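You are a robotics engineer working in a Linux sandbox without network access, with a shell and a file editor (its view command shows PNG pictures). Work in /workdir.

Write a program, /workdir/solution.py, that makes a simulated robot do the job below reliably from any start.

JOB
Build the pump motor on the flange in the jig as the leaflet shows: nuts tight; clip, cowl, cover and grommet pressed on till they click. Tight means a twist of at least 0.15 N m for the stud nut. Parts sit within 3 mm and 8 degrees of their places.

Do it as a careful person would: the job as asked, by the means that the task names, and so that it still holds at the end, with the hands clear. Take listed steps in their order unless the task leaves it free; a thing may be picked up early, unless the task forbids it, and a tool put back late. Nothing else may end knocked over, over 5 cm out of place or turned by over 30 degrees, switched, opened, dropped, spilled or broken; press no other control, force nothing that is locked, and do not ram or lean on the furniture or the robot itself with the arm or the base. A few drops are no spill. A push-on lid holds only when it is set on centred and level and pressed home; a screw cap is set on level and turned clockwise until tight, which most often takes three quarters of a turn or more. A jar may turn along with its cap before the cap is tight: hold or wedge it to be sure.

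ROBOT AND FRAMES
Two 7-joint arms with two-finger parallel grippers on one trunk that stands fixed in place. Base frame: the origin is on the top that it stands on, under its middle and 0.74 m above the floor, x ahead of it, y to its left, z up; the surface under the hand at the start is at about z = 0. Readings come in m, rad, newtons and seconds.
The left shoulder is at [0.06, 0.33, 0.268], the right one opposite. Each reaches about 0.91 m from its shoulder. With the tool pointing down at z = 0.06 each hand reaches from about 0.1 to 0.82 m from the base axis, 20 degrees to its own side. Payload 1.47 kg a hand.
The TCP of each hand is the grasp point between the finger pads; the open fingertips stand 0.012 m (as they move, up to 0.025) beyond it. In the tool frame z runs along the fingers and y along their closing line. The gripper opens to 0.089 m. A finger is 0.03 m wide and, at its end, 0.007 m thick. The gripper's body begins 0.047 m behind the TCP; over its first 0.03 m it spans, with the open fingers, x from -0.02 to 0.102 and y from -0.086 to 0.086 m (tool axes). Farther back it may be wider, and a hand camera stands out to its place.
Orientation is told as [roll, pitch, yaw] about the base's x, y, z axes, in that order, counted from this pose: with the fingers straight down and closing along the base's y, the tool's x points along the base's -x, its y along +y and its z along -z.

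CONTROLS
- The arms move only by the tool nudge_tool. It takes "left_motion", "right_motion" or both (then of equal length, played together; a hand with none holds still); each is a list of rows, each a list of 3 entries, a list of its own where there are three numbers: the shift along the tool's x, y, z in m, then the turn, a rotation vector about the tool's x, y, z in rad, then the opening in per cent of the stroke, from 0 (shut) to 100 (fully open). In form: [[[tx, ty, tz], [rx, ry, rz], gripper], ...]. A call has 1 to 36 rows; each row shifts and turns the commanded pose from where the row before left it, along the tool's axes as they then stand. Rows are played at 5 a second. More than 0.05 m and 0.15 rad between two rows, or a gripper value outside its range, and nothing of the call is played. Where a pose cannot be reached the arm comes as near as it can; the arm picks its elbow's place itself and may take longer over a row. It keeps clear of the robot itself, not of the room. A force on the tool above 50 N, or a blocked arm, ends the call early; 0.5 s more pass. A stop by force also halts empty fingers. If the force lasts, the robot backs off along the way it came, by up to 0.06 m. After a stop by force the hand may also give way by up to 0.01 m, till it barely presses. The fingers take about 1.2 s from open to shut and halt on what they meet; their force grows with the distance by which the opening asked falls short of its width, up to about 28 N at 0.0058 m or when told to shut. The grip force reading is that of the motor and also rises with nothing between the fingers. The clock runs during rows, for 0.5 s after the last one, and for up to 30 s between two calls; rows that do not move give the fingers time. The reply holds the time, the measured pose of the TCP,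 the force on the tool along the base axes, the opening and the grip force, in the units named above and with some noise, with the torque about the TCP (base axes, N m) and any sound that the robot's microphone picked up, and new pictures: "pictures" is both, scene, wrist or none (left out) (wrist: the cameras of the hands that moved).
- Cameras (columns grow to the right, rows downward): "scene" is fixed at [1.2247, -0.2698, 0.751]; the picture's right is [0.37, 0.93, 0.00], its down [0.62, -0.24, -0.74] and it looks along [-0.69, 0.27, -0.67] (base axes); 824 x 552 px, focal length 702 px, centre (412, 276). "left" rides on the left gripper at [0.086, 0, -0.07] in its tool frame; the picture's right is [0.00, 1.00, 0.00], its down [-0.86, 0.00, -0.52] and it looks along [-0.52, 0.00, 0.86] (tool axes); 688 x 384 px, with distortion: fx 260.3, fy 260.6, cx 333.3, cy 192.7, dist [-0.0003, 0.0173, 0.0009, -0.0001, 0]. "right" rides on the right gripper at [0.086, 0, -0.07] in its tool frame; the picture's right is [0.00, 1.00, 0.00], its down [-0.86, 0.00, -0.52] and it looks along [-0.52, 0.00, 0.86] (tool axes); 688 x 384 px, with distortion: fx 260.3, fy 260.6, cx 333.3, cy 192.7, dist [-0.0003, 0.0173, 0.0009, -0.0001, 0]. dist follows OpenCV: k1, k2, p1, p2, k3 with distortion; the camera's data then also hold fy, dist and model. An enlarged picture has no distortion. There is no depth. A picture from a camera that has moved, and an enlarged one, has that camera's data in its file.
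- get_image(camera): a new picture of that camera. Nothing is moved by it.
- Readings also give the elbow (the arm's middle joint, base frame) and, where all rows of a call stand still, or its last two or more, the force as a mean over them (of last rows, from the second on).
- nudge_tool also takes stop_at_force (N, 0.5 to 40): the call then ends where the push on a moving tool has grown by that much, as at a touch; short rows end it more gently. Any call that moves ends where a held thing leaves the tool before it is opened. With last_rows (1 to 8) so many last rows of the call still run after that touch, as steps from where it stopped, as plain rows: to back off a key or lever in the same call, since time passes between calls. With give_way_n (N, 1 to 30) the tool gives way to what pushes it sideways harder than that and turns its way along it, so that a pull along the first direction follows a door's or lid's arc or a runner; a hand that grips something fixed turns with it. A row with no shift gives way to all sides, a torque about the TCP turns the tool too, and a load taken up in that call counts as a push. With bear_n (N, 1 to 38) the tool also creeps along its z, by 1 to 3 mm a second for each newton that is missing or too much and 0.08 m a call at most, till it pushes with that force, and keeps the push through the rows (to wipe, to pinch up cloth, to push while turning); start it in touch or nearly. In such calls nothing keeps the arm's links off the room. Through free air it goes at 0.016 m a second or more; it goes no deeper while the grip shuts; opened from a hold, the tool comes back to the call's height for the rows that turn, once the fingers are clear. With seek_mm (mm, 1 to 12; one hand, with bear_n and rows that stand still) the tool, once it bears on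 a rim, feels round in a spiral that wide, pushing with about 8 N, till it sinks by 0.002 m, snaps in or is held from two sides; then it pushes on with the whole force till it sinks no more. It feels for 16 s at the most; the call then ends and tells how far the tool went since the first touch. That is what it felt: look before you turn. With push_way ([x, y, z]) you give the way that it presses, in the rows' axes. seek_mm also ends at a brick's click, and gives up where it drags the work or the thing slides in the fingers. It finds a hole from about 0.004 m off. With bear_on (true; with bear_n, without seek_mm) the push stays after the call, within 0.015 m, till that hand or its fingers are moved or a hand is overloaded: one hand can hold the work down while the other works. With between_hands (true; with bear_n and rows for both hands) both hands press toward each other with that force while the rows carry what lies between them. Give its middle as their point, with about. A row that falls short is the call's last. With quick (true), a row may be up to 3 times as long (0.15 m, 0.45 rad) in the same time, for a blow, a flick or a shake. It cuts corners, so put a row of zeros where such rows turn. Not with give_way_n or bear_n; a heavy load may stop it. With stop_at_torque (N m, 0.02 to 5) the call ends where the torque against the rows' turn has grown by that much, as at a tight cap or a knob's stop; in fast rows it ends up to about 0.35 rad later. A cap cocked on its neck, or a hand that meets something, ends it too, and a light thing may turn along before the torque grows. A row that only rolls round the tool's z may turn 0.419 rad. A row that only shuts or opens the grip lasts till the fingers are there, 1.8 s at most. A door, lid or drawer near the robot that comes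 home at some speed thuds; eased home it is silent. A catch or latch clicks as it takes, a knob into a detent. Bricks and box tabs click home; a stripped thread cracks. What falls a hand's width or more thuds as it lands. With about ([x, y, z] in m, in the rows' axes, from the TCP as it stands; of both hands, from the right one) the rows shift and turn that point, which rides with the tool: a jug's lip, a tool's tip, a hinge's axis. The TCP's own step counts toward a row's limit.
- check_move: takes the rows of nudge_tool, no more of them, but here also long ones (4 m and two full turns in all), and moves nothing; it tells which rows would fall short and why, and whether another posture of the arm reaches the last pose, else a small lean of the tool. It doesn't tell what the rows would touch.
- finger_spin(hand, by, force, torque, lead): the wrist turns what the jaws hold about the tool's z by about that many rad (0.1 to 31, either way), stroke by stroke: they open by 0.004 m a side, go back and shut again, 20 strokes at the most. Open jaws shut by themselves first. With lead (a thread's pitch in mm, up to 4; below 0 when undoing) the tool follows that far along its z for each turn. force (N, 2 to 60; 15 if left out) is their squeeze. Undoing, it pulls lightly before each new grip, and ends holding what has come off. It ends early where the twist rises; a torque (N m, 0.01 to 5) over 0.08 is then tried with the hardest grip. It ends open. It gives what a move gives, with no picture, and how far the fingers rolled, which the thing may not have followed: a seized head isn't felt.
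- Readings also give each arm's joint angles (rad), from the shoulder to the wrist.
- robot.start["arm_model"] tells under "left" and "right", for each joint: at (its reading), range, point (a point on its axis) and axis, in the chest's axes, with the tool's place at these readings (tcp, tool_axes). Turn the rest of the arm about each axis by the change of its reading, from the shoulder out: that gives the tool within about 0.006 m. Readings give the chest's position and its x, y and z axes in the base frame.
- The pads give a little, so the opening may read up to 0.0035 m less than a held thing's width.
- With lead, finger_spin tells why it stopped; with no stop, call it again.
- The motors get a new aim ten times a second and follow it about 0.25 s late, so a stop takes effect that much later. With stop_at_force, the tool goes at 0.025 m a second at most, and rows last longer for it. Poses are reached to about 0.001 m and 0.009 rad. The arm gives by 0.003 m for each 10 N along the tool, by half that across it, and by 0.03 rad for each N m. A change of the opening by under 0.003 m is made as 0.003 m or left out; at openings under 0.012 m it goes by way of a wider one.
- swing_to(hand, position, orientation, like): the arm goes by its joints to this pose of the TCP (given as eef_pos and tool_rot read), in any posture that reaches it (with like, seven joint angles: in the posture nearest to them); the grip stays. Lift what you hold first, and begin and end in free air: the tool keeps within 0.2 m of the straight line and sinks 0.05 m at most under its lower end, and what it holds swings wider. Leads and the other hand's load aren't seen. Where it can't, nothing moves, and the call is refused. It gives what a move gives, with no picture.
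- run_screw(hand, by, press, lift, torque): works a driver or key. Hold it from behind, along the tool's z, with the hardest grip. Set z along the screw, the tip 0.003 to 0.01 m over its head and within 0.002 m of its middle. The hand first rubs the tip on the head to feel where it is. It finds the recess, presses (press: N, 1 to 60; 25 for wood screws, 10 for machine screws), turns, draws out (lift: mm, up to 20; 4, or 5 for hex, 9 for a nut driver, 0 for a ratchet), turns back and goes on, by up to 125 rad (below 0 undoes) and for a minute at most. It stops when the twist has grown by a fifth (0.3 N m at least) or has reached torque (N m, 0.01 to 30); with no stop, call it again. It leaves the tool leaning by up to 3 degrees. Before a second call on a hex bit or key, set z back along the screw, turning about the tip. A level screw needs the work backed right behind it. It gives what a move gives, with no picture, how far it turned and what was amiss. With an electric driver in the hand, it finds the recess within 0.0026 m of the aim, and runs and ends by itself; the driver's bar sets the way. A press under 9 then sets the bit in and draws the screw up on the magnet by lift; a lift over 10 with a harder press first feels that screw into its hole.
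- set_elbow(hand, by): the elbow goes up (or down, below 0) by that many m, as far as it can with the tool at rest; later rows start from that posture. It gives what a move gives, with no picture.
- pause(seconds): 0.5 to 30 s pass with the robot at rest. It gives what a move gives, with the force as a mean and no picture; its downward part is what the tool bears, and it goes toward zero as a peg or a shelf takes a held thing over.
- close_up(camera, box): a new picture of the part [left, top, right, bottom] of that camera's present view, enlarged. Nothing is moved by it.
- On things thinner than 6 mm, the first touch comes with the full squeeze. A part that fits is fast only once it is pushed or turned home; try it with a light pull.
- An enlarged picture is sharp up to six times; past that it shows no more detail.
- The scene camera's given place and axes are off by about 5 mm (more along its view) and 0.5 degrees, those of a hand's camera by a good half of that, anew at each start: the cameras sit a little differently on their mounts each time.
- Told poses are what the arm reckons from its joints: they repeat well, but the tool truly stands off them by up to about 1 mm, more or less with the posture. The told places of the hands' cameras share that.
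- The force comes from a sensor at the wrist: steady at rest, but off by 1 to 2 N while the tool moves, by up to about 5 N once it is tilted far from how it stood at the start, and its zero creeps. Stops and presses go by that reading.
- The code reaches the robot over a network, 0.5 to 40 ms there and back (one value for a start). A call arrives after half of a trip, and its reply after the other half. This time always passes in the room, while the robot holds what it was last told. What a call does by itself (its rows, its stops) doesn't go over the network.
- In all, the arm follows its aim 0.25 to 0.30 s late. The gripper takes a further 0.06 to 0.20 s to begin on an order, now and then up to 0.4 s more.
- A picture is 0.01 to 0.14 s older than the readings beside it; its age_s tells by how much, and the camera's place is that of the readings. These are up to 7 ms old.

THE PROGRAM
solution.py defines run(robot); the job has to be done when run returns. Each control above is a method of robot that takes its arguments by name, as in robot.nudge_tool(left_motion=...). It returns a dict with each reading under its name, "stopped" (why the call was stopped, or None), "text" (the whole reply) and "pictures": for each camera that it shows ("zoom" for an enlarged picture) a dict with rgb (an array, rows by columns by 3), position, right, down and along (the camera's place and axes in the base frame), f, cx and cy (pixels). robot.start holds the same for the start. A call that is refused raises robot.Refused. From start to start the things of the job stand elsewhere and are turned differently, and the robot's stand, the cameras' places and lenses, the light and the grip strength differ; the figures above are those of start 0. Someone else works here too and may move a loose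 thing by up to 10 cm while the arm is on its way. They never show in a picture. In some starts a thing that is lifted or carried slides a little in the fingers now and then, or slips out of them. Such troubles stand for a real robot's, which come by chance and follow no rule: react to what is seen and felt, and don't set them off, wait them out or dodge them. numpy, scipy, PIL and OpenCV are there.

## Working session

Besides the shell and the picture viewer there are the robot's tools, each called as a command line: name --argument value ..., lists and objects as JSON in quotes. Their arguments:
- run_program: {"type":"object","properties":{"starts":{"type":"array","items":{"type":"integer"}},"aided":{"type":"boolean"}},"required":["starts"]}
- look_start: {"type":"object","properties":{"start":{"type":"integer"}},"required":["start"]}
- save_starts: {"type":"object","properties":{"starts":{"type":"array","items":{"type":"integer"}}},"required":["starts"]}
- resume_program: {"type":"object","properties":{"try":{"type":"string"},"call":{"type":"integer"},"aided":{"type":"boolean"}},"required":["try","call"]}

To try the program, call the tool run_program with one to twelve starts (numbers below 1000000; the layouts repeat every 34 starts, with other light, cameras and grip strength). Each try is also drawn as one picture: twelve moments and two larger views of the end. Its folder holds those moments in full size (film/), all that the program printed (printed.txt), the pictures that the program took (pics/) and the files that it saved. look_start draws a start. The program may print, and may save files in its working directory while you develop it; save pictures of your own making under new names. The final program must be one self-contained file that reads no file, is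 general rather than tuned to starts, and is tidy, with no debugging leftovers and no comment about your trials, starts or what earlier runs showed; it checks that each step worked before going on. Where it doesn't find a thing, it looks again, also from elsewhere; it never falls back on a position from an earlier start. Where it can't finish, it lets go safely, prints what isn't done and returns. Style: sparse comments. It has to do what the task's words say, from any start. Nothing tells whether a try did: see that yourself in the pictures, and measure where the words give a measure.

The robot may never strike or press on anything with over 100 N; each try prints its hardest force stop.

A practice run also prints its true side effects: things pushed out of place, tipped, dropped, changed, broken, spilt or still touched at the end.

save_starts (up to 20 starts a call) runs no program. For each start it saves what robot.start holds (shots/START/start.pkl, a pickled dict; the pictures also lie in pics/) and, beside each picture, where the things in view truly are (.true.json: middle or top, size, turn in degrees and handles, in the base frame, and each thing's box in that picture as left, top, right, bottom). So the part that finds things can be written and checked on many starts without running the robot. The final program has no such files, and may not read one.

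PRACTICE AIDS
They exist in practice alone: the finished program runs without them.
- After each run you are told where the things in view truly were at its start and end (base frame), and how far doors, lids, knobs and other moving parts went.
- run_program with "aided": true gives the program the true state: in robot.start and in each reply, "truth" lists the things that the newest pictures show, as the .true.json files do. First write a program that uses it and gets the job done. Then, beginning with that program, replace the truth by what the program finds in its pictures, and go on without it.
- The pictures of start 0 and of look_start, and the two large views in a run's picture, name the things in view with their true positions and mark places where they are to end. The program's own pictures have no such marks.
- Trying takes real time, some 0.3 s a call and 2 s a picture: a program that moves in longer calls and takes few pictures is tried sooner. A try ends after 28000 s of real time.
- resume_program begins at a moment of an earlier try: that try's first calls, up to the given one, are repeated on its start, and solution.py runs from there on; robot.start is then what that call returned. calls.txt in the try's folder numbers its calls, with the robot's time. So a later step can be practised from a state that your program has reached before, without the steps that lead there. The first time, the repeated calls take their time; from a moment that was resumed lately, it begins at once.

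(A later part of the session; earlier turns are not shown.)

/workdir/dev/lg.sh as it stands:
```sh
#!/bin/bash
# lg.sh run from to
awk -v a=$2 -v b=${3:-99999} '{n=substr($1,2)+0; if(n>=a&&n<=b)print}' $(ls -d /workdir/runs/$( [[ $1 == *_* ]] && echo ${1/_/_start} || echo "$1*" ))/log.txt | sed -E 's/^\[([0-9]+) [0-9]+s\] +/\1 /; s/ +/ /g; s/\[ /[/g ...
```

```bash
cd /workdir && cat src/10_geom.py src/20_shapes.py
```

```text
import re
from contextlib import contextmanager, suppress
from dataclasses import dataclass, replace
from functools import cached_property, lru_cache

import cv2
import numpy as np
from scipy.spatial.transform import Rotation

MM = 0.001
DOWN = np.diag([-1.0, 1.0, -1.0])
UP = np.array([0.0, 0.0, 1.0])
ALL_ROUND = np.arange(24) * np.pi / 12


# ---------------------------------------------------------------- geometry

def turn(vector):
    return cv2.Rodrigues(np.array(vector, float))[0]


def turn_vector(matrix):
    return Rotation.from_matrix(matrix).as_rotvec()


def frame(place=(0, 0, 0), axes=None):
    pose = np.eye(4)
    pose[:3, 3] = place
    if axes is not None:
        pose[:3, :3] = axes
    return pose


def level(x=0.0, y=0.0, z=0.0, yaw=0.0):
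    return frame((x, y, z), turn((0, 0, yaw)))


def inverse(pose):
    return frame(-pose[:3, :3].T @ pose[:3, 3], pose[:3, :3].T)


def carry(pose, points):
    return np.asarray(points) @ pose[:3, :3].T + pose[:3, 3]


def shifted(pose, by):
    return frame(pose[:3, 3] + by, pose[:3, :3])


def stepped(pose, step):
    """The pose shifted along and turned about its own axes."""
    return pose @ frame(step[:3], turn(step[3:]))


def yaw_of(pose):
    return np.arctan2(pose[1, 0] - pose[0, 1], pose[0, 0] + pose[1, 1])


def lean_of(pose):
    return np.arccos(np.clip(pose[2, 2], -1, 1))


def wrap(angle, period=2 * np.pi):
    return (angle + period / 2) % period - period / 2


def norm(vectors):
    return np.linalg.norm(vectors, axis=-1)


def unit(vectors):
    return vectors / np.maximum(norm(vectors), 1e-12)[..., None]


def grid(*axes):
    return np.stack(np.meshgrid(*axes, indexing="ij"), -1).reshape(-1, len(axes))


def first(items):
    return items[0]


class Shape:
    """Tubes and boxes with the edges that show on them; sizes are given in mm."""

    def __init__(self):
        self.tubes, self.boxes, self.drums = [], [], []
        self.points, self.tangents = np.zeros((0, 3)), np.zeros((0, 3))

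    def tube(self, outer, inner, low, high, colour=None, at=(0, 0)):
        self.tubes.append((np.array([*at, outer, inner, low, high]) * MM, colour))
        return self

    def box(self, x, y, z, colour=None):
        self.boxes.append((np.sort(np.array([x, y, z]).T, axis=0) * MM, colour))
        return self

    def edge(self, points, tangents):
        self.points = np.vstack([self.points, points * MM])
        self.tangents = np.vstack([self.tangents, np.broadcast_to(tangents, points.shape)])
        return self

    def ring(self, radius, z, at=(0, 0), count=48):
        a = (np.arange(count) + 0.5) * 2 * np.pi / count
        points = np.c_[at[0] + radius * np.cos(a), at[1] + radius * np.sin(a), np.full(count, z)]
        return self.edge(points, np.c_[-np.sin(a), np.cos(a), 0 * a])

    def line(self, a, b, count=12):
        a, b = np.array(a, float), np.array(b, float)
        return self.edge(a + np.outer(np.linspace(0.08, 0.92, count), b - a), unit(b - a))

    def rectangle(self, x, y, z, count=12):
        corners = [(x[0], y[0], z), (x[1], y[0], z), (x[1], y[1], z), (x[0], y[1], z)]
        for i in range(4):
            self.line(corners[i - 1], corners[i], count)
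        return self

    def drum(self, radius, low, high, at=(0, 0), count=8):
        """A cylinder whose two outlines move with the viewpoint."""
        self.drums.append((np.array(at) * MM, radius * MM, np.linspace(low, high, count + 2)[1:-1] * MM))
        return self

    @cached_property
    def hull(self):
        """Points on the rims and corners of all solids."""
        rims = [np.c_[x + r * np.cos(ALL_ROUND), y + r * np.sin(ALL_ROUND), np.full(24, z)]
                for (x, y, r, _, low, high), _ in self.tubes for z in (low, high)]
        return np.vstack(rims + [grid(*box.T) for box, _ in self.boxes])

    @cached_property
    def extent(self):
        return np.array([self.hull.min(0), self.hull.max(0)])

    @cached_property
    def radius(self):
        """How far the shape stands out from its own z axis."""
        return norm(self.hull[:, :2]).max()

    @cached_property
    def size(self):
        """The radius of a ball round the middle that holds the shape."""
        return norm(self.hull - self.extent.mean(0)).max()

    @property
    def height(self):
        return self.extent[1, 2]

    @cached_property
    def colours(self):
        return [colour for _, colour in self.tubes + self.boxes]

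    def edges(self, eye):
        points, tangents = [self.points], [self.tangents]
        for at, radius, heights in self.drums:
            way = eye[:2] - at
            spread = np.arccos(min(1.0, radius / max(norm(way), 1e-9)))
            for a in np.arctan2(way[1], way[0]) + np.array([spread, -spread]):
                foot = at + radius * np.array([np.cos(a), np.sin(a)])
                points.append(np.c_[np.tile(foot, (len(heights), 1)), heights])
                tangents.append(np.tile(UP, (len(heights), 1)))
        return np.vstack(points), np.vstack(tangents)

    def cast(self, eye, ways, slack=0.0):
        """For rays eye + t * way: t of the first hit on each solid, made smaller by slack."""
        ways = np.where(np.abs(ways) < 1e-12, 1e-12, ways)
        hits = []
        for (x, y, outer, inner, low, high), _ in self.tubes:
            ends = (np.array([[low + slack], [high - slack]]) - eye[2]) / ways[:, 2]
            off = eye[:2] - (x, y)
            square = (ways[:, :2] ** 2).sum(1)
            middle = -(ways[:, :2] @ off) / square
            miss = off @ off - middle ** 2 * square
            half = np.sqrt(np.maximum((outer - slack) ** 2 - miss, 0) / square)
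            near, far = np.maximum(ends.min(0), middle - half), np.minimum(ends.max(0), middle + half)
            if inner:
                half = np.sqrt(np.maximum((inner + slack) ** 2 - miss, 0) / square)
                near = np.where(np.abs(near - middle) < half, middle + half, near)
            hits.append(np.where((near < far) & (far > 0), near, np.inf))
        for corners, _ in self.boxes:
            a, b = (corners[0] + slack - eye) / ways, (corners[1] - slack - eye) / ways
            near, far = np.minimum(a, b).max(1), np.maximum(a, b).min(1)
            hits.append(np.where((near < far) & (far > 0), near, np.inf))
        return np.array(hits).reshape(-1, len(ways))

    def hides(self, pose, eye, points, slack):
        back = inverse(pose)
        eye = carry(back, eye)
        return (self.cast(eye, carry(back, points) - eye, slack) < 1).any(0)

    def distance(self, points):
        """Distance of points, in the shape's own frame, from its solids."""
        best = np.full(points.shape[:-1], np.inf)
        for (x, y, outer, inner, low, high), _ in self.tubes:
            r = np.hypot(points[..., 0] - x, points[..., 1] - y)
            across = np.maximum(r - outer, inner - r) if inner else r - outer
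            along = np.maximum(low - points[..., 2], points[..., 2] - high)
            gap = np.hypot(np.maximum(across, 0), np.maximum(along, 0)) + np.minimum(np.maximum(across, along), 0)
            best = np.minimum(best, gap)
        for corners, _ in self.boxes:
            out = np.maximum(corners[0] - points, points - corners[1])
            best = np.minimum(best, norm(np.maximum(out, 0)) + np.minimum(out.max(-1), 0))
        return best


class Thing:
    def __init__(self, name, pose, shape=None):
        self.name, self.pose, self.shape = name, pose, shape or SHAPES[name]

    @property
    def place(self):
        return self.pose[:3, 3]

    @property
    def middle(self):
        return carry(self.pose, self.shape.extent.mean(0))

    @property
    def top(self):
        return carry(self.pose, self.shape.hull)[:, 2].max()

    @property
    def bottom(self):
        return carry(self.pose, self.shape.hull)[:, 2].min()

    @property
    def size(self):
        return self.shape.size

    @property
    def stands(self):
        """Whether it stands upright on the bench."""
        return lean_of(self.pose) < 0.02 and abs(self.place[2]) < 0.004

    def distance(self, points):
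        return self.shape.distance(carry(inverse(self.pose), points))
# ---------------------------------------------------------------- the things, each on its own foot

FLANGE = 42
STUDS = ((46, 0), (-46, 0), (0, 46))
BOX_Y = -54.8


def ring_shape(outer, mouth, low, high, colour):
    shape = Shape().tube(outer, mouth - 0.8, low, high, colour).drum(outer, low, high)
    return shape.ring(outer, high).ring(mouth, high, count=32).ring(outer, low)


def nut_shape():
    shape = ring_shape(11.1, 4.13, 3.8, 14, "brass").tube(7, 3.3, 0, 4, "brass")
    return shape.ring(7.06, 0, count=32).ring(4.2, 0, count=24)


def jig_shape():
    shape = Shape().box((-75, 75), (-75, 75), (0, 6), "plate").rectangle((-75, 75), (-75, 75), 0)
    shape.box((-55, 55), (-55, 55), (34, FLANGE), "steel").rectangle((-55, 55), (-55, 55), FLANGE - 0.2, 24)
    shape.tube(26.5, 23.4, FLANGE, 46, "steel").tube(16.9, 13.4, FLANGE, 46, "steel")
    for a in (-1, 1):
        for b in (-1, 1):
            shape.box((a * 34, a * 63), (b * 34, b * 63), (6, 41), "beige")
            shape.line((a * 63.1, b * 35, 40.8), (a * 63.1, b * 62, 40.8), 6)
            shape.line((a * 35, b * 63.1, 40.8), (a * 62, b * 63.1, 40.8), 6)
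    for at in STUDS:
        shape.tube(3, 0, FLANGE, 123.4, None, at).drum(2.8, 50, 104, at, 12).ring(2, 123.4, at, 12)
    return shape


def bearing_shape():
    shape = Shape().tube(13, 10.7, 0, 8, "steel").tube(10.7, 7.25, 0, 8, "orange").tube(7.25, 5, 0, 8, "steel")
    shape.tube(12, 6, 0, 7.5).drum(13, 0.7, 7.3)
    return shape.ring(10.71, 8).ring(7.26, 8).ring(12.5, 8).ring(5.83, 8, count=32).ring(13, 0.4, count=32)


def stator_shape():
    shape = Shape().tube(30, 27, 0, 59.2, "teal").tube(30, 28, 0, 60, "teal").tube(31, 27, 3, 56, "teal")
    shape.ring(30.05, 60, count=80).ring(27, 59.1, count=80).ring(30.05, 0).tube(27, 17, 10, 48, "black")
    shape.tube(25.4, 19.3, 48, 51.4, "copper").tube(23.5, 21, 48, 54, "copper").ring(21, 54, count=32).ring(23.5, 54)
    shape.box((-11, 11), (-42, -29), (4, 38), "teal").box((-20, 20), (-66, -44), (0, 20))
    for x in ((-22.6, -19.7), (1.4, 4.4), (19.7, 22.6)):
        shape.box(x, (-68, -41.6), (0, 48), "teal")
    for y in ((-68, -65.3), (-44.2, -41.6)):
        shape.box((-22.6, 22.6), y, (0, 48), "teal")
    shape.rectangle((-22.6, 22.6), (-68, -41.5), 47.8).rectangle((-22.6, 22.6), (-68, -41.6), 0, 8)
    shape.rectangle((-19.7, 1.4), (-65.3, -44.15), 47.9, 8).rectangle((4.4, 19.7), (-65.3, -44.15), 47.9, 8)
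    for a in (-1, 1):
        at = (a * 46, 0)
        shape.tube(9, 3.6, 24, 34, "teal", at).box((a * 29, a * 41), (-7, 7), (23.7, 34.3), "teal")
        shape.ring(9, 33.9, at, 24).ring(9, 24.1, at, 16).ring(4.67, 33.9, at, 24)
    return shape


def rotor_shape():
    shape = Shape().tube(4.8, 0, 0, 132, "steel").tube(16, 0, 42, 76, "ribbed").tube(14.8, 0, 76, 78.2, "steel")
    shape.tube(7, 0, 37, 81, "steel").drum(4.78, 2, 36).drum(4.78, 84, 130, count=14).drum(16.2, 42, 76, count=12)
    shape.ring(7, 37, count=24).ring(4.8, 1, count=24)
    return shape.ring(16, 42).ring(15, 78.2).ring(7, 81, count=24).ring(3.8, 132, count=24).ring(4.8, 131, count=24)


def shield_shape():
    shape = Shape().tube(26, 5.7, 6, 20, "steel").tube(27.2, 5.7, 6, 18, "steel").tube(30, 5.7, 6, 12, "steel")
    shape.tube(17, 13.4, 0, 6, "steel").ring(17, 0).ring(14.5, 0).tube(25.6, 23.5, 3, 6, "steel").ring(25.6, 3).ring(23.5, 3)
    shape.ring(30.05, 12, count=64).ring(26.03, 20, count=80).ring(5.68, 20, count=32).ring(27.25, 18)
    shape.box((29, 41), (-7, 7), (6, 12), "steel").box((-41, -29), (-7, 7), (6, 12), "steel")
    shape.box((-7, 7), (29, 41), (6, 12), "steel")
    for at in STUDS:
        shape.tube(9, 3.6, 6, 12, "steel", at).ring(9.03, 12, at, 32).ring(4.6, 12, at, 24).ring(9.03, 6.2, at, 16)
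        shape.ring(4.76, 6, at, 24)
    return shape


def fan_shape():
    shape = Shape().tube(24.5, 5, 0, 2, "white").tube(9, 5, 0, 12, "white").tube(24, 5, 0, 11, "white")
    return shape.ring(9.05, 12, count=64).ring(6.1, 12).ring(24.5, 2, count=80).ring(24.5, 0, count=80).ring(6, 0)


def cowl_shape():
    shape = Shape().tube(30, 0, 0, 43, "black").tube(28, 0, 0, 46, "black").drum(30, 0, 43, count=16)
    return shape.ring(30, 0, count=80).ring(30, 43, count=64).ring(28, 46, count=80)


def capacitor_shape():
    shape = Shape().tube(10, 0, 0, 37, "white").tube(10.25, 0, 25.8, 31.9, "blue").tube(8.5, 0, 0, 37.4, "black")
    shape.drum(10.1, 2, 36).ring(8.57, 37.3).ring(10.2, 36.9).ring(10.1, 1.2)
    return shape.ring(10.25, 25.8).ring(10.25, 31.9)


def connector_shape():
    shape = Shape().box((-6.5, 6.5), (-9.5, 9.5), (0.3, 35.7), "green")
    shape.rectangle((-7, 7), (-10, 10), 1.1, 10).rectangle((-7, 7), (-10, 10), 34.9, 8).rectangle((-5.9, 5.9), (-8.9, 8.9), 36, 8)
    for a in (-1, 1):
        corners = [(3 * np.cos(b), a * 4.95 + 3 * np.sin(b), 37.55) for b in ALL_ROUND[::4]]
        for i in range(6):
            shape.line(corners[i - 1], corners[i], 3)
        for x, y in ((7, 8.9), (5.9, 10), (7, -8.9), (5.9, -10)):
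            shape.line((a * x, y, 1), (a * x, y, 35), 8)
        shape.tube(2.6, 0, 35, 37.55, "steel", (0, a * 4.95))
    return shape


def cover_shape():
    shape = Shape().box((-25.6, 25.6), (-16.5, 16.5), (0, 19), "black").tube(8.4, 4.9, 19, 25, "black")
    shape.rectangle((-25.4, 25.4), (-16.2, 16.2), 18.9, 20).rectangle((-25.6, 25.6), (-16.6, 16.6), 0, 20)
    for a in (-1, 1):
        shape.line((a * 25.6, -16.5, 0), (a * 25.6, -16.5, 19), 5).line((a * 25.6, 16.5, 0), (a * 25.6, 16.5, 19), 5)
    return shape.ring(8.4, 24.8, count=32).ring(5.7, 24.8, count=32)


def cap_shape(radius, low, shoulder, crown, high, colour):
    shape = Shape().tube(radius, 0, low, shoulder, colour).tube(crown, 0, low, high, colour)
    return shape.drum(radius, low, shoulder).ring(radius, shoulder).ring(crown, high).ring(radius, low)


def holder_shape(plate, thick, radius, bore, high):
    x, y = (-plate[0] / 2, plate[0] / 2), (-plate[1] / 2, plate[1] / 2)
    shape = Shape().box(x, y, (0, thick), "beige").tube(radius, bore, 0, high, "beige")
    return shape.rectangle(x, y, thick).ring(radius, high).ring(bore, high, count=24)


SHAPES = {
    "jig": jig_shape(),
    "stator": stator_shape(),
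    "cowl": cowl_shape(),
    "shield": shield_shape(),
    "rotor": rotor_shape(),
    "stand": holder_shape((48, 48), 7, 14, 5.4, 34),
    "fan": fan_shape(),
    "cover": cover_shape(),
    "socket": holder_shape((44, 32), 2, 9, 4.5, 8.2),
    "capacitor": capacitor_shape(),
    "connector": connector_shape(),
    "bearing": bearing_shape(),
    "nut": nut_shape(),
    "clip": cap_shape(9, 0, 11, 8.1, 12, "red").ring(5.95, 0, count=32),
    "seal": ring_shape(10, 5.85, 0, 8, "black"),
    "spacer": ring_shape(9, 5.9, 0, 8, "brass"),
    "grommet": cap_shape(9, 5, 13, 6.1, 16.2, "grey").tube(4.6, 0, 0, 6, "grey").ring(3.8, 0, count=24).drum(4.6, 1, 5, count=4),
}
COUNTS = dict.fromkeys(SHAPES, 1) | {"bearing": 2, "nut": 3}
EITHER_WAY_UP = ("bearing", "spacer", "seal")
PERIODS = {"jig": np.pi / 2, "stator": 2 * np.pi, "shield": 2 * np.pi,
           "stand": np.pi / 2, "socket": np.pi, "cover": np.pi, "connector": np.pi}


def mast():
    foot = Shape().tube(52, 0, 0, 95).box((-122, 79), (-30, 30), (95, 125)).tube(42, 0, 95, 135, at=(-82, 0))
    return [Thing("mast", frame(), foot),
            Thing("mast", frame((-0.004, 0, 0.1), turn((0, -0.255, 0))), Shape().tube(26, 0, 0, 900))]


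def leaflet(pose):
    sheet, foot = Shape().box((-222, 222), (-2, 8), (0, 305)), Shape().box((-222, 222), (0, 190), (0, 4))
    return [Thing("leaflet", pose @ frame(axes=turn((-0.51, 0, 0))), sheet),
            Thing("leaflet", pose, foot.box((-200, 200), (100, 190), (0, 160)))]
```

```bash
cd /workdir && W=330 dev/lg.sh 030_3 155 161; echo; grep -h "dt 1[6-9]" runs/030_start*/printed.txt | cut -c1-400; cat runs/030_start1/printed.txt runs/030_start8/printed.txt | cut -c1-170
```

```text
155 r t 151.9 p [386.4 5.9 139.3] err [-0.08 0.55 -0.48] a [-0.2 0.1 0.2] F [0. 0.4 0.2] w 14.0/28N T [-0.05 0.01 0.]
156 r t 153.1 p [387. 5.5 134.4] err [0.52 0.15 -0.38] a [-0.2 0.1 0.2] F [0.1 0.2 -0.1] w 14.0/28N T [-0.02 0.02 0.01]
157 r t 171.3 p [386.8 6.7 115.3] err [0.32 1.35 -19.48] a [0.4 0.5 -0.2] F [-2.2 -4.4 9.5] w 14.0/28N T [-0.26 -0.01 0.09] the right tool went since the first touch: [-0.0001, 0.0006, -0.0001]
157 connector 2 off [1.47 0.62] touch [1.06 0.67 -2.37] after [1.58 -1.05 -21.48] dt 18.2 F [-2.2 -4.8 9.3] [] 
158 r t 173.2 p [386.8 6.6 135.9] err [0. -0.1 -4.88] a [-0.4 0.1 -0.] F [0.2 -2.8 -1.2] w 14.0/28N T [-0.19 0.04 0.02]
159 held connector 0.77 0 [-0.18 -0.59 0.33] [0.29 0.07 -0.1]
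159 slide 0.51 swing 0.36
160 r t 174.1 p [389.7 6.2 140.6] err [0.44 1.15 0.49] a [0.3 -0. -0.1] F [0.3 0.4 0.] w 14.0/28N T [-0.06 0.05 0.]
161 r t 175.3 p [389.3 6.4 137.8] err [0.04 1.35 2.69] a [0.2 -0.2 -0.1] F [-0.3 -0.8 4.3] w 14.0/28N T [-0.1 0.13 -0.02]

[162 249s] connector 0 off [-0.98  0.69] touch [-0.95  0.89 -2.33] after [ -0.15  -0.06 -20.41] dt 18.1 F [2.7 1.2 6.5] [] ["left joints allow a turn about the tool's z of: [2.269, -3.84]", 'the left tool went since the first touch: [-0.0019, 0.001, 0.0001]']
[177 326s] connector 3 off [1.78 0.24] touch [ 1.7   0.27 -0.17] after [-1.37 -0.2   0.13] dt 16.8 F [-0.9  2.1  6. ] [] 
[182 362s] connector 4 off [-1.98 -0.28] touch [-2.18  0.56  0.53] after [-1.1   1.26  0.42] dt 17.2 F [ 2.7 -0.2  6.9] [] 
[157 254s] connector 2 off [1.47 0.62] touch [ 1.06  0.67 -2.37] after [  1.58  -1.05 -21.48] dt 18.2 F [-2.2 -4.8  9.3] [] 
[70 69s] survey []
[84 88s] TROUBLE the stator has shifted in the fingers
[85 92s] set down stator [527.01 297.18  39.22] lean 0.0 
[138 181s]   pressed stator 42.11 -> 40.31 of 42 force 13.9 []
[162 249s] connector 0 off [-0.98  0.69] touch [-0.95  0.89 -2.33] after [ -0.15  -0.06 -20.41] dt 18.1 F [2.7 1.2 6.5] [] ["left joints allow a turn about the tool's z o
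[167 266s] connector 1 off [ 0.82 -1.14] touch [ 0.41 -0.91  0.14] after [  1.45  -1.21 -20.36] dt 6.5 F [-0.1  0.   1.2] [] ["left joints allow a turn about the tool's z
[172 289s] connector 2 off [0.05 1.6 ] touch [0.32 1.41 0.22] after [  2.31  -1.49 -20.18] dt 9.5 F [ 0.2 -0.1  0.9] [] 
[177 326s] connector 3 off [1.78 0.24] touch [ 1.7   0.27 -0.17] after [-1.37 -0.2   0.13] dt 16.8 F [-0.9  2.1  6. ] [] 
[182 362s] connector 4 off [-1.98 -0.28] touch [-2.18  0.56  0.53] after [-1.1   1.26  0.42] dt 17.2 F [ 2.7 -0.2  6.9] [] 
[218 441s] cover 0 off [0.87 0.83] touch [ 0.53 -0.02  0.2 ] after [-0.29  2.53 -2.1 ] dt 10.4 F [0.  0.6 1.1] [] ["right joints allow a turn about the tool's z of: [3.84
[223 469s] cover 1 off [-0.13  1.39] touch [-0.46  1.36  0.63] after [-0.79  2.65 -2.06] dt 10.2 F [0.3 0.9 0.9] [] ["right joints allow a turn about the tool's z of: [4.
[228 503s] cover 2 off [-0.6   1.48] touch [-1.31  1.92  0.03] after [-0.14  0.37 -2.45] dt 11.8 F [-0.1 -0.8  1.5] [] 
[233 533s] cover 3 off [-1.66  0.71] touch [-1.45  0.33  0.1 ] after [-1.59  2.55 -2.29] dt 10.8 F [0.4 0.4 1.5] [] 
[238 575s] cover 4 off [ 0.84 -1.81] touch [ 0.66 -1.74  0.48] after [ 6.58 -0.03 -0.71] dt 13.3 F [-2.6 -3.8  8.9] [] 
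[62 67s] survey []
[91 123s]   pressed stator 41.92 -> 42.22 of 42 force 14.5 []
[116 164s] connector 0 off [0.98 0.69] touch [1.15 1.46 0.1 ] after [ -1.73  -1.32 -21.2 ] dt 6.8 F [ 0.7 -0.1  0.9] [] ["right joints allow a turn about the tool's z of:
[121 183s] connector 1 off [ 0.75 -1.18] touch [ 0.66 -0.54  0.44] after [ -1.55  -0.2  -20.87] dt 5.6 F [-0.5  0.3  0.9] [] ["right joints allow a turn about the tool's 
[126 208s] connector 2 off [0.37 1.56] touch [0.39 1.64 0.44] after [ -1.72  -0.88 -20.87] dt 10.1 F [0.  0.3 1. ] [] 
[131 235s] connector 3 off [0.97 1.51] touch [0.85 2.67 0.81] after [ -1.08  -0.53 -20.99] dt 10.5 F [-0.4  0.   0.6] [] 
[136 252s] connector 4 off [-1.75 -0.96] touch [-2.09 -0.66  0.46] after [  0.44  -0.22 -20.64] dt 5.6 F [-0.6 -0.1  0.7] [] 
[143 261s] shift cover right tilt 37.5 33 12.5
[156 276s] TROUBLE the cover has shifted in the fingers
```

```bash
cd /workdir && grep -h "lowered [1-9]" runs/02[6-9]_start*/log.txt | wc -l; for r in runs/02[6-9]_start*; do echo $r; awk '/insert /{name=$4} /lowered [1-9]/{printf "%s:%s ", name, $4} END{print ""}' $r/log.txt; done
```

```text
24
runs/026_start3

runs/027_start3

runs/028_start12

runs/028_start3
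cover:1 cover:2 cover:3 cover:4 
runs/028_start5

runs/028_start7

runs/029_start0
cover:1 cover:2 cover:3 cover:4 
runs/029_start12

runs/029_start14

runs/029_start5

runs/029_start7

runs/029_start8
connector:1 connector:2 connector:3 connector:4 connector:5 connector:6 connector:7 connector:8 cover:1 cover:2 cover:3 cover:4 cover:5 cover:6 cover:7 cover:8 
```

```bash
cd /workdir && for r in 028_start3 029_start0 029_start8; do echo == $r; awk '/insert (connector|capacitor|cover)/{p=1} /insert grommet/{p=0} p' runs/$r/log.txt | grep -v "  [lr] t " | grep -v "slide" | cut -c1-170 | sed -E 's/ +/ /g'; done | head -150
```

```text
== 028_start3
[708 2510s] insert connector camera -89.71 merit 3.57
[711 2521s] jig 0.93 [ 0.09 0.06 -0.03] 0.19
[712 2521s] mate stator 0.51 [ -0.35 -0. 42.11 11.84 -54.78 90.08] 0.1
[713 2522s] held connector 0.74 0 [ 0.08 0.19 -0.66] [ 0.14 -0.03 0.09]
[715 2527s] lowered 0 [ 11.63 -55.22 69.42] release 69
[725 2555s] pressed connector 61.61 -> 61.51 of 63 force 9.9 []
[726 2559s] STATE 15 call 726 t 1255.0
[727 2566s] take capacitor right tilt 14.9 20.5 8.67 0.03
[731 2574s] confirm capacitor [0.81 0.81] [ 371.18 -174.57 0.76] moved [-0.01 -0.13 0.45]
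[733 2575s] confirm capacitor [0.8 0.8] [ 371.1 -174.5 0.99] moved [-0.08 0.07 0.23]
[737 2580s] held capacitor 0.6 0 [-0.04 -0.74 -0. ] [-0. 0. 0.]
[740 2584s] held capacitor 0.79 0 [ 0.08 0.64 -0. ] [-1.41 0.18 -0.37]
[741 2586s] insert capacitor camera -105.08 merit -0.13
[744 2596s] jig 0.75 [-0.28 -0.31 -0.6 ] 0.08
[745 2597s] mate stator 0.63 [ -0.32 -0.09 42.1 -10.4 -54.78 89.99] -0.71
[746 2597s] held capacitor 0.77 0 [-0.26 -0.37 0.47] [ 0.35 -0.04 0.09]
[748 2604s] lowered 0 [ -9.59 -54.74 76.67] release 75
[760 2647s] pressed capacitor 64.16 -> 63.76 of 63 force 20.9 []
[761 2652s] STATE 16 call 761 t 1298.5
[762 2656s] take cover right tilt 0.0 51.2 12.96 0.05
[765 2660s] confirm cover [0.6 0.62] [218.44 121.04 0.26] moved [ 1.01 -0.94 0.21]
[767 2662s] confirm cover [0.53 0.53] [218.52 121.17 0.05] moved [ 0.08 0.12 -0.22]
[771 2667s] held cover 0.72 0 [-0.62 0.5 0.03] [-0. 0. -0.16]
[774 2671s] held cover 0.76 0 [ 0.51 -0.08 -0.58] [ 0.03 -0.2 -0.02]
[775 2673s] insert cover camera -90.12 merit 4.48
[778 2680s] jig 0.87 [0.31 0.19 0.41] 0.02
[779 2681s] mate stator 0.62 [ -0.17 0.05 42.07 -0.69 -54.76 89.95] -0.54
[780 2681s] held cover 0.78 0 [ 0.16 -0.11 -0.19] [ 0.06 0.69 -0.02]
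[788 2718s] lowered 0 [ -0.96 -54.46 90.25] release 86
[790 2721s] held cover 0.78 0 [0.03 0.01 0.11] [-0.1 -0.53 -0.06]
[796 2746s] lowered 1 [ -0.88 -54.92 90.75] release 86
[798 2750s] held cover 0.77 0 [-0.1 0.04 -0.37] [-0.25 0. -0.09]
[804 2776s] lowered 2 [ -0.6 -54.59 90.42] release 86
[806 2779s] held cover 0.7 0 [-0.44 -0.36 0.83] [0.13 0.3 0.09]
[812 2804s] lowered 3 [ -0.45 -54.95 90.1 ] release 86
[814 2808s] held cover 0.77 0 [ 0.36 0.18 -0.45] [-0.02 -0.35 -0.08]
[820 2833s] lowered 4 [ 0.22 -54.4 86.84] release 86
[830 2866s] pressed cover 86.45 -> 86.35 of 86 force 7.3 ['snap']
[831 2871s] STATE 17 call 831 t 1363.6
[832 2875s] take grommet left tilt 0.0 18 12.72 0.05
[838 2885s] confirm grommet [0.65 0.67] [ 267.6 -213.73 0.37] moved [ 0.24 -0.34 0.17]
[840 2887s] confirm grommet [0.6 0.6] [ 267.05 -213.48 0.28] moved [-0.55 0.26 -0.09]
[844 2891s] held grommet 0.56 0 [ 0.26 -0.12 -0. ] [ 0. -0. -0.]
[847 2894s] held grommet 0.58 0 [-0.13 -0.13 -0.02] [ 0.42 -0.1 -0. ]
== 029_start0
[700 2262s] insert connector camera -89.82 merit 2.96
[703 2268s] jig 0.66 [-0.45 0.27 0.24] -0.01
[704 2268s] mate stator 0.51 [ -0.02 -0.38 41.95 12. -55.21 89.92] -0.09
[705 2269s] held connector 0.68 0 [0.26 0.5 0.23] [-0.03 -0.05 -0.14]
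[707 2274s] lowered 0 [ 11.81 -55.42 68.84] release 69.2
[717 2303s] pressed connector 61.58 -> 61.48 of 62.2 force 10.2 []
[718 2307s] STATE 15 call 718 t 1330.8
[719 2311s] take capacitor left tilt 0.0 20.5 8.16 0.03
[723 2318s] confirm capacitor 0.82 [305.53 214.74 0.77] moved [-0.62 -0.17 0.72] -0.0
[725 2320s] confirm capacitor 0.81 [305.09 214.81 0.98] moved [-0.44 0.06 0.21] -0.0
[729 2324s] held capacitor 0.75 0 [-0.11 -0.22 -0.06] [-0. 0. 0.]
[732 2327s] held capacitor 0.78 0 [ 0.06 0.03 -0.25] [-0.13 -0.09 -0. ]
[733 2328s] insert capacitor camera -90.14 merit -0.14
[737 2339s] jig 0.69 [ 0.31 -0.17 0.05] 0.02
[738 2340s] mate stator 0.58 [ -0.35 -0.46 41.9 -10.01 -55.23 89.92] -0.27
[739 2341s] held capacitor 0.76 0 [0.34 0.13 0.2 ] [ 0.03 0.35 -0. ]
[741 2345s] lowered 0 [ -9.99 -55.22 76.19] release 76.3
[751 2367s] pressed capacitor 63.48 -> 63.28 of 63.3 force 8.1 []
[752 2370s] STATE 16 call 752 t 1376.9
[753 2374s] take cover left tilt 29.79 51.2 14.28 0.05
[757 2379s] confirm cover 0.62 [832.44 230.8 -0.12] moved [-5.86 -1.52 -0.08] -0.0
[759 2380s] confirm cover 0.58 [832.69 230.09 -0.46] moved [ 0.25 -0.71 -0.34] -0.0
[763 2385s] held cover 0.68 0 [-0.14 -0.02 -0.07] [-0.09 -0. 0.16]
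[766 2387s] held cover 0.74 0 [ 0.55 -0.18 -0.46] [-0.02 0.77 -0.13]
[767 2389s] insert cover camera 89.66 merit 6.26
[771 2396s] jig 0.77 [-0.59 -0.44 0.39] 0.02
[773 2397s] held cover 0.76 0 [ 0.13 -0.11 0.28] [ 0.07 -0.29 0.21]
[779 2414s] lowered 0 [ -1.44 -55.43 89.63] release 86
[781 2417s] held cover 0.69 0 [-0.9 0.03 -0.16] [-0.02 -0.65 -0.08]
[788 2444s] lowered 1 [ -0.59 -55.64 89.41] release 86
[790 2447s] held cover 0.75 0 [-0.14 0.19 0.18] [-0.12 -0.21 0.02]
[796 2469s] lowered 2 [ -0.73 -55.39 89.08] release 86
[798 2473s] held cover 0.72 0 [-0.29 0.23 0. ] [ 0.03 0.07 -0.06]
[804 2496s] lowered 3 [ -0.5 -56.19 88.85] release 86
[806 2500s] held cover 0.75 0 [ 0.18 -0.32 -0.29] [ 0.05 -0.3 0.09]
[808 2505s] lowered 4 [ -0.37 -55.35 86.88] release 86
[818 2530s] pressed cover 87.19 -> 85.79 of 86 force 18.1 ['snap']
[819 2534s] STATE 17 call 819 t 1442.9
[820 2539s] take grommet left tilt 14.9 18 12.65 0.05
[824 2544s] confirm grommet 0.67 [532.38 137.57 0.49] moved [-1.02 0.65 0.4 ] -0.0
[826 2545s] confirm grommet 0.55 [532.18 138.01 0.4 ] moved [-0.2 0.43 -0.1 ] 0.0
[830 2549s] held grommet 0.67 0 [-0.81 0.04 0.23] [-0. 0. -0.]
[833 2552s] held grommet 0.72 0 [0.11 0.1 0.7 ] [-0.49 0.4 0.13]
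== 029_start8
[646 2144s] insert connector camera -89.8 merit 1.72
[650 2152s] jig 0.86 [-0.2 -0.67 0.52] 0.12
[651 2152s] mate stator 0.55 [ 0.05 -0.08 41.99 12.24 -54.86 90.07] 0.09
[652 2153s] held connector 0.7 0 [0.26 0.38 0.12] [ 0.04 0.06 -0.01]
[658 2172s] lowered 0 [ 11.83 -53.96 90.34] release 70.2
[660 2175s] held connector 0.69 0 [-0.42 -0.17 -0.42] [ 0.19 -0.08 -0.14]
[666 2194s] lowered 1 [ 12.45 -54.96 90.57] release 70.2
[668 2196s] held connector 0.71 0 [0.41 0.01 0.24] [0.02 0.1 0.06]
[674 2213s] lowered 2 [ 10.97 -55.48 90.42] release 70.2
[676 2216s] held connector 0.74 0 [-0.16 -0.09 -0.06] [ 0.06 0.04 -0.11]
[682 2235s] lowered 3 [ 12.6 -55.41 90.48] release 70.2
[684 2237s] held connector 0.68 0 [0.42 0.15 0.35] [-0. 0.02 0.01]
[690 2255s] lowered 4 [ 12.52 -55.92 90.13] release 70.2
[692 2258s] held connector 0.71 0 [-0.17 -0.19 -0.29] [ 0.14 0.18 -0.08]
[698 2276s] lowered 5 [ 12.02 -53.67 90.42] release 70.2
[700 2279s] held connector 0.69 0 [-0.22 0.1 0.31] [-0.01 -0.14 0.1 ]
[706 2296s] lowered 6 [ 10.05 -57.32 90.22] release 70.2
[708 2298s] held connector 0.68 0 [-0.07 -0.3 -0.06] [-0. 0.04 0.04]
[714 2316s] lowered 7 [ 14.19 -54.99 90.08] release 70.2
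[716 2319s] held connector 0.71 0 [ 0.33 0.34 -0.18] [-0.18 0.02 -0.31]
[722 2336s] lowered 8 [ 12.7 -54.52 90.25] release 70.2
[724 2338s] held connector 0.72 0 [ 0.06 -0.02 -0.13] [ 0.03 -0.05 -0.23]
[724 2338s] TROUBLE the connector does not go in
[725 2341s] set down connector [ 500.08 -299.35 45.43] lean 0.0 
[733 2352s] take connector right tilt 0.0 14 11.17 0.04
[735 2353s] confirm connector 0.69 [ 501.43 -299.82 0.25] moved [0.27 0.43 0.25] -0.3
[737 2355s] confirm connector 0.66 [ 501.26 -299.9 0.28] moved [-0.17 -0.09 0.03] -0.1
[741 2358s] held connector 0.55 0 [-0.68 0.58 -0.03] [-0. -0. 0.19]
[744 2362s] held connector 0.75 0 [ 0.42 0.64 -0.36] [-0.74 0.05 -0.05]
[745 2363s] insert connector camera -89.91 merit 2.23
[748 2369s] jig 0.84 [-0.03 0.15 -0.13] 0.01
[749 2369s] mate stator 0.59 [ -0.04 -0.27 42.07 12.26 -55.03 90.07] 0.2
[750 2370s] held connector 0.66 0 [0.78 0.08 0.3 ] [0.12 0.22 0.03]
[752 2377s] lowered 0 [ 12.64 -55.33 68.61] release 69.2
[762 2401s] pressed connector 61.18 -> 61.18 of 62.2 force 9.0 []
[763 2404s] STATE 15 call 763 t 1344.1
[764 2408s] take capacitor right tilt 0.0 20.5 8.45 0.03
[769 2412s] confirm capacitor 0.77 [298.19 54.26 0.45] moved [ 0.31 -1.15 0.32] -0.0
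[771 2413s] confirm capacitor 0.77 [298.29 54.14 0.68] moved [ 0.1 -0.11 0.24] -0.0
[775 2416s] held capacitor 0.79 0 [ 0.4 -0.01 0.03] [-0. 0. 0.]
[778 2419s] held capacitor 0.85 0 [0.02 0.41 0.05] [-0.33 0.26 -0. ]
[779 2421s] insert capacitor camera -89.91 merit 0.34
[783 2427s] jig 0.85 [0.2 0.03 0.23] -0.11
[784 2428s] mate stator 0.66 [ -0.48 -0.49 42.14 -9.32 -55.39 90.06] 0.58
[785 2428s] held capacitor 0.81 0 [0.44 0.42 0.04] [-0.04 0.09 -0. ]
[787 2432s] lowered 0 [ -9.99 -55.94 75.37] release 75.3
[797 2455s] pressed capacitor 62.69 -> 62.49 of 63.3 force 8.6 []
[798 2459s] STATE 16 call 798 t 1381.8
[799 2463s] shift cover left tilt 14.9 33 5
[805 2475s] confirm cover 0.58 [ 169.36 -300.91 0.07] moved [ 0.89 -0.16 0.03] 0.9
[807 2477s] confirm cover 0.51 [ 169.21 -301.1 0.05] moved [-0.15 -0.19 -0.02] -0.0
[811 2481s] held cover 0.83 0 [-0.24 -0.25 0.03] [0.01 0. 0.04]
[814 2485s] held cover 0.85 0 [ 0.09 -0.05 -0.22] [ 0.06 0.54 -0.01]
[815 2486s] set down cover [ 200.26 -100.02 31.53] lean 0.0 
[822 2497s] take cover left tilt 0.0 51.2 12.8 0.05
[826 2502s] confirm cover 0.62 [ 200.81 -100.19 0.22] moved [0.18 0.6 0.22] -1.1
[828 2503s] confirm cover 0.54 [ 200.76 -100.29 0.64] moved [-0.05 -0.1 0.42] -0.1
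[832 2508s] held cover 0.76 0 [-0.01 0.61 0.01] [-0. -0. 0.06]
[835 2512s] held cover 0.76 0 [-0.06 0.03 0.19] [ 0.05 0.07 -0.01]
[836 2513s] insert cover camera -90.3 merit 4.31
```

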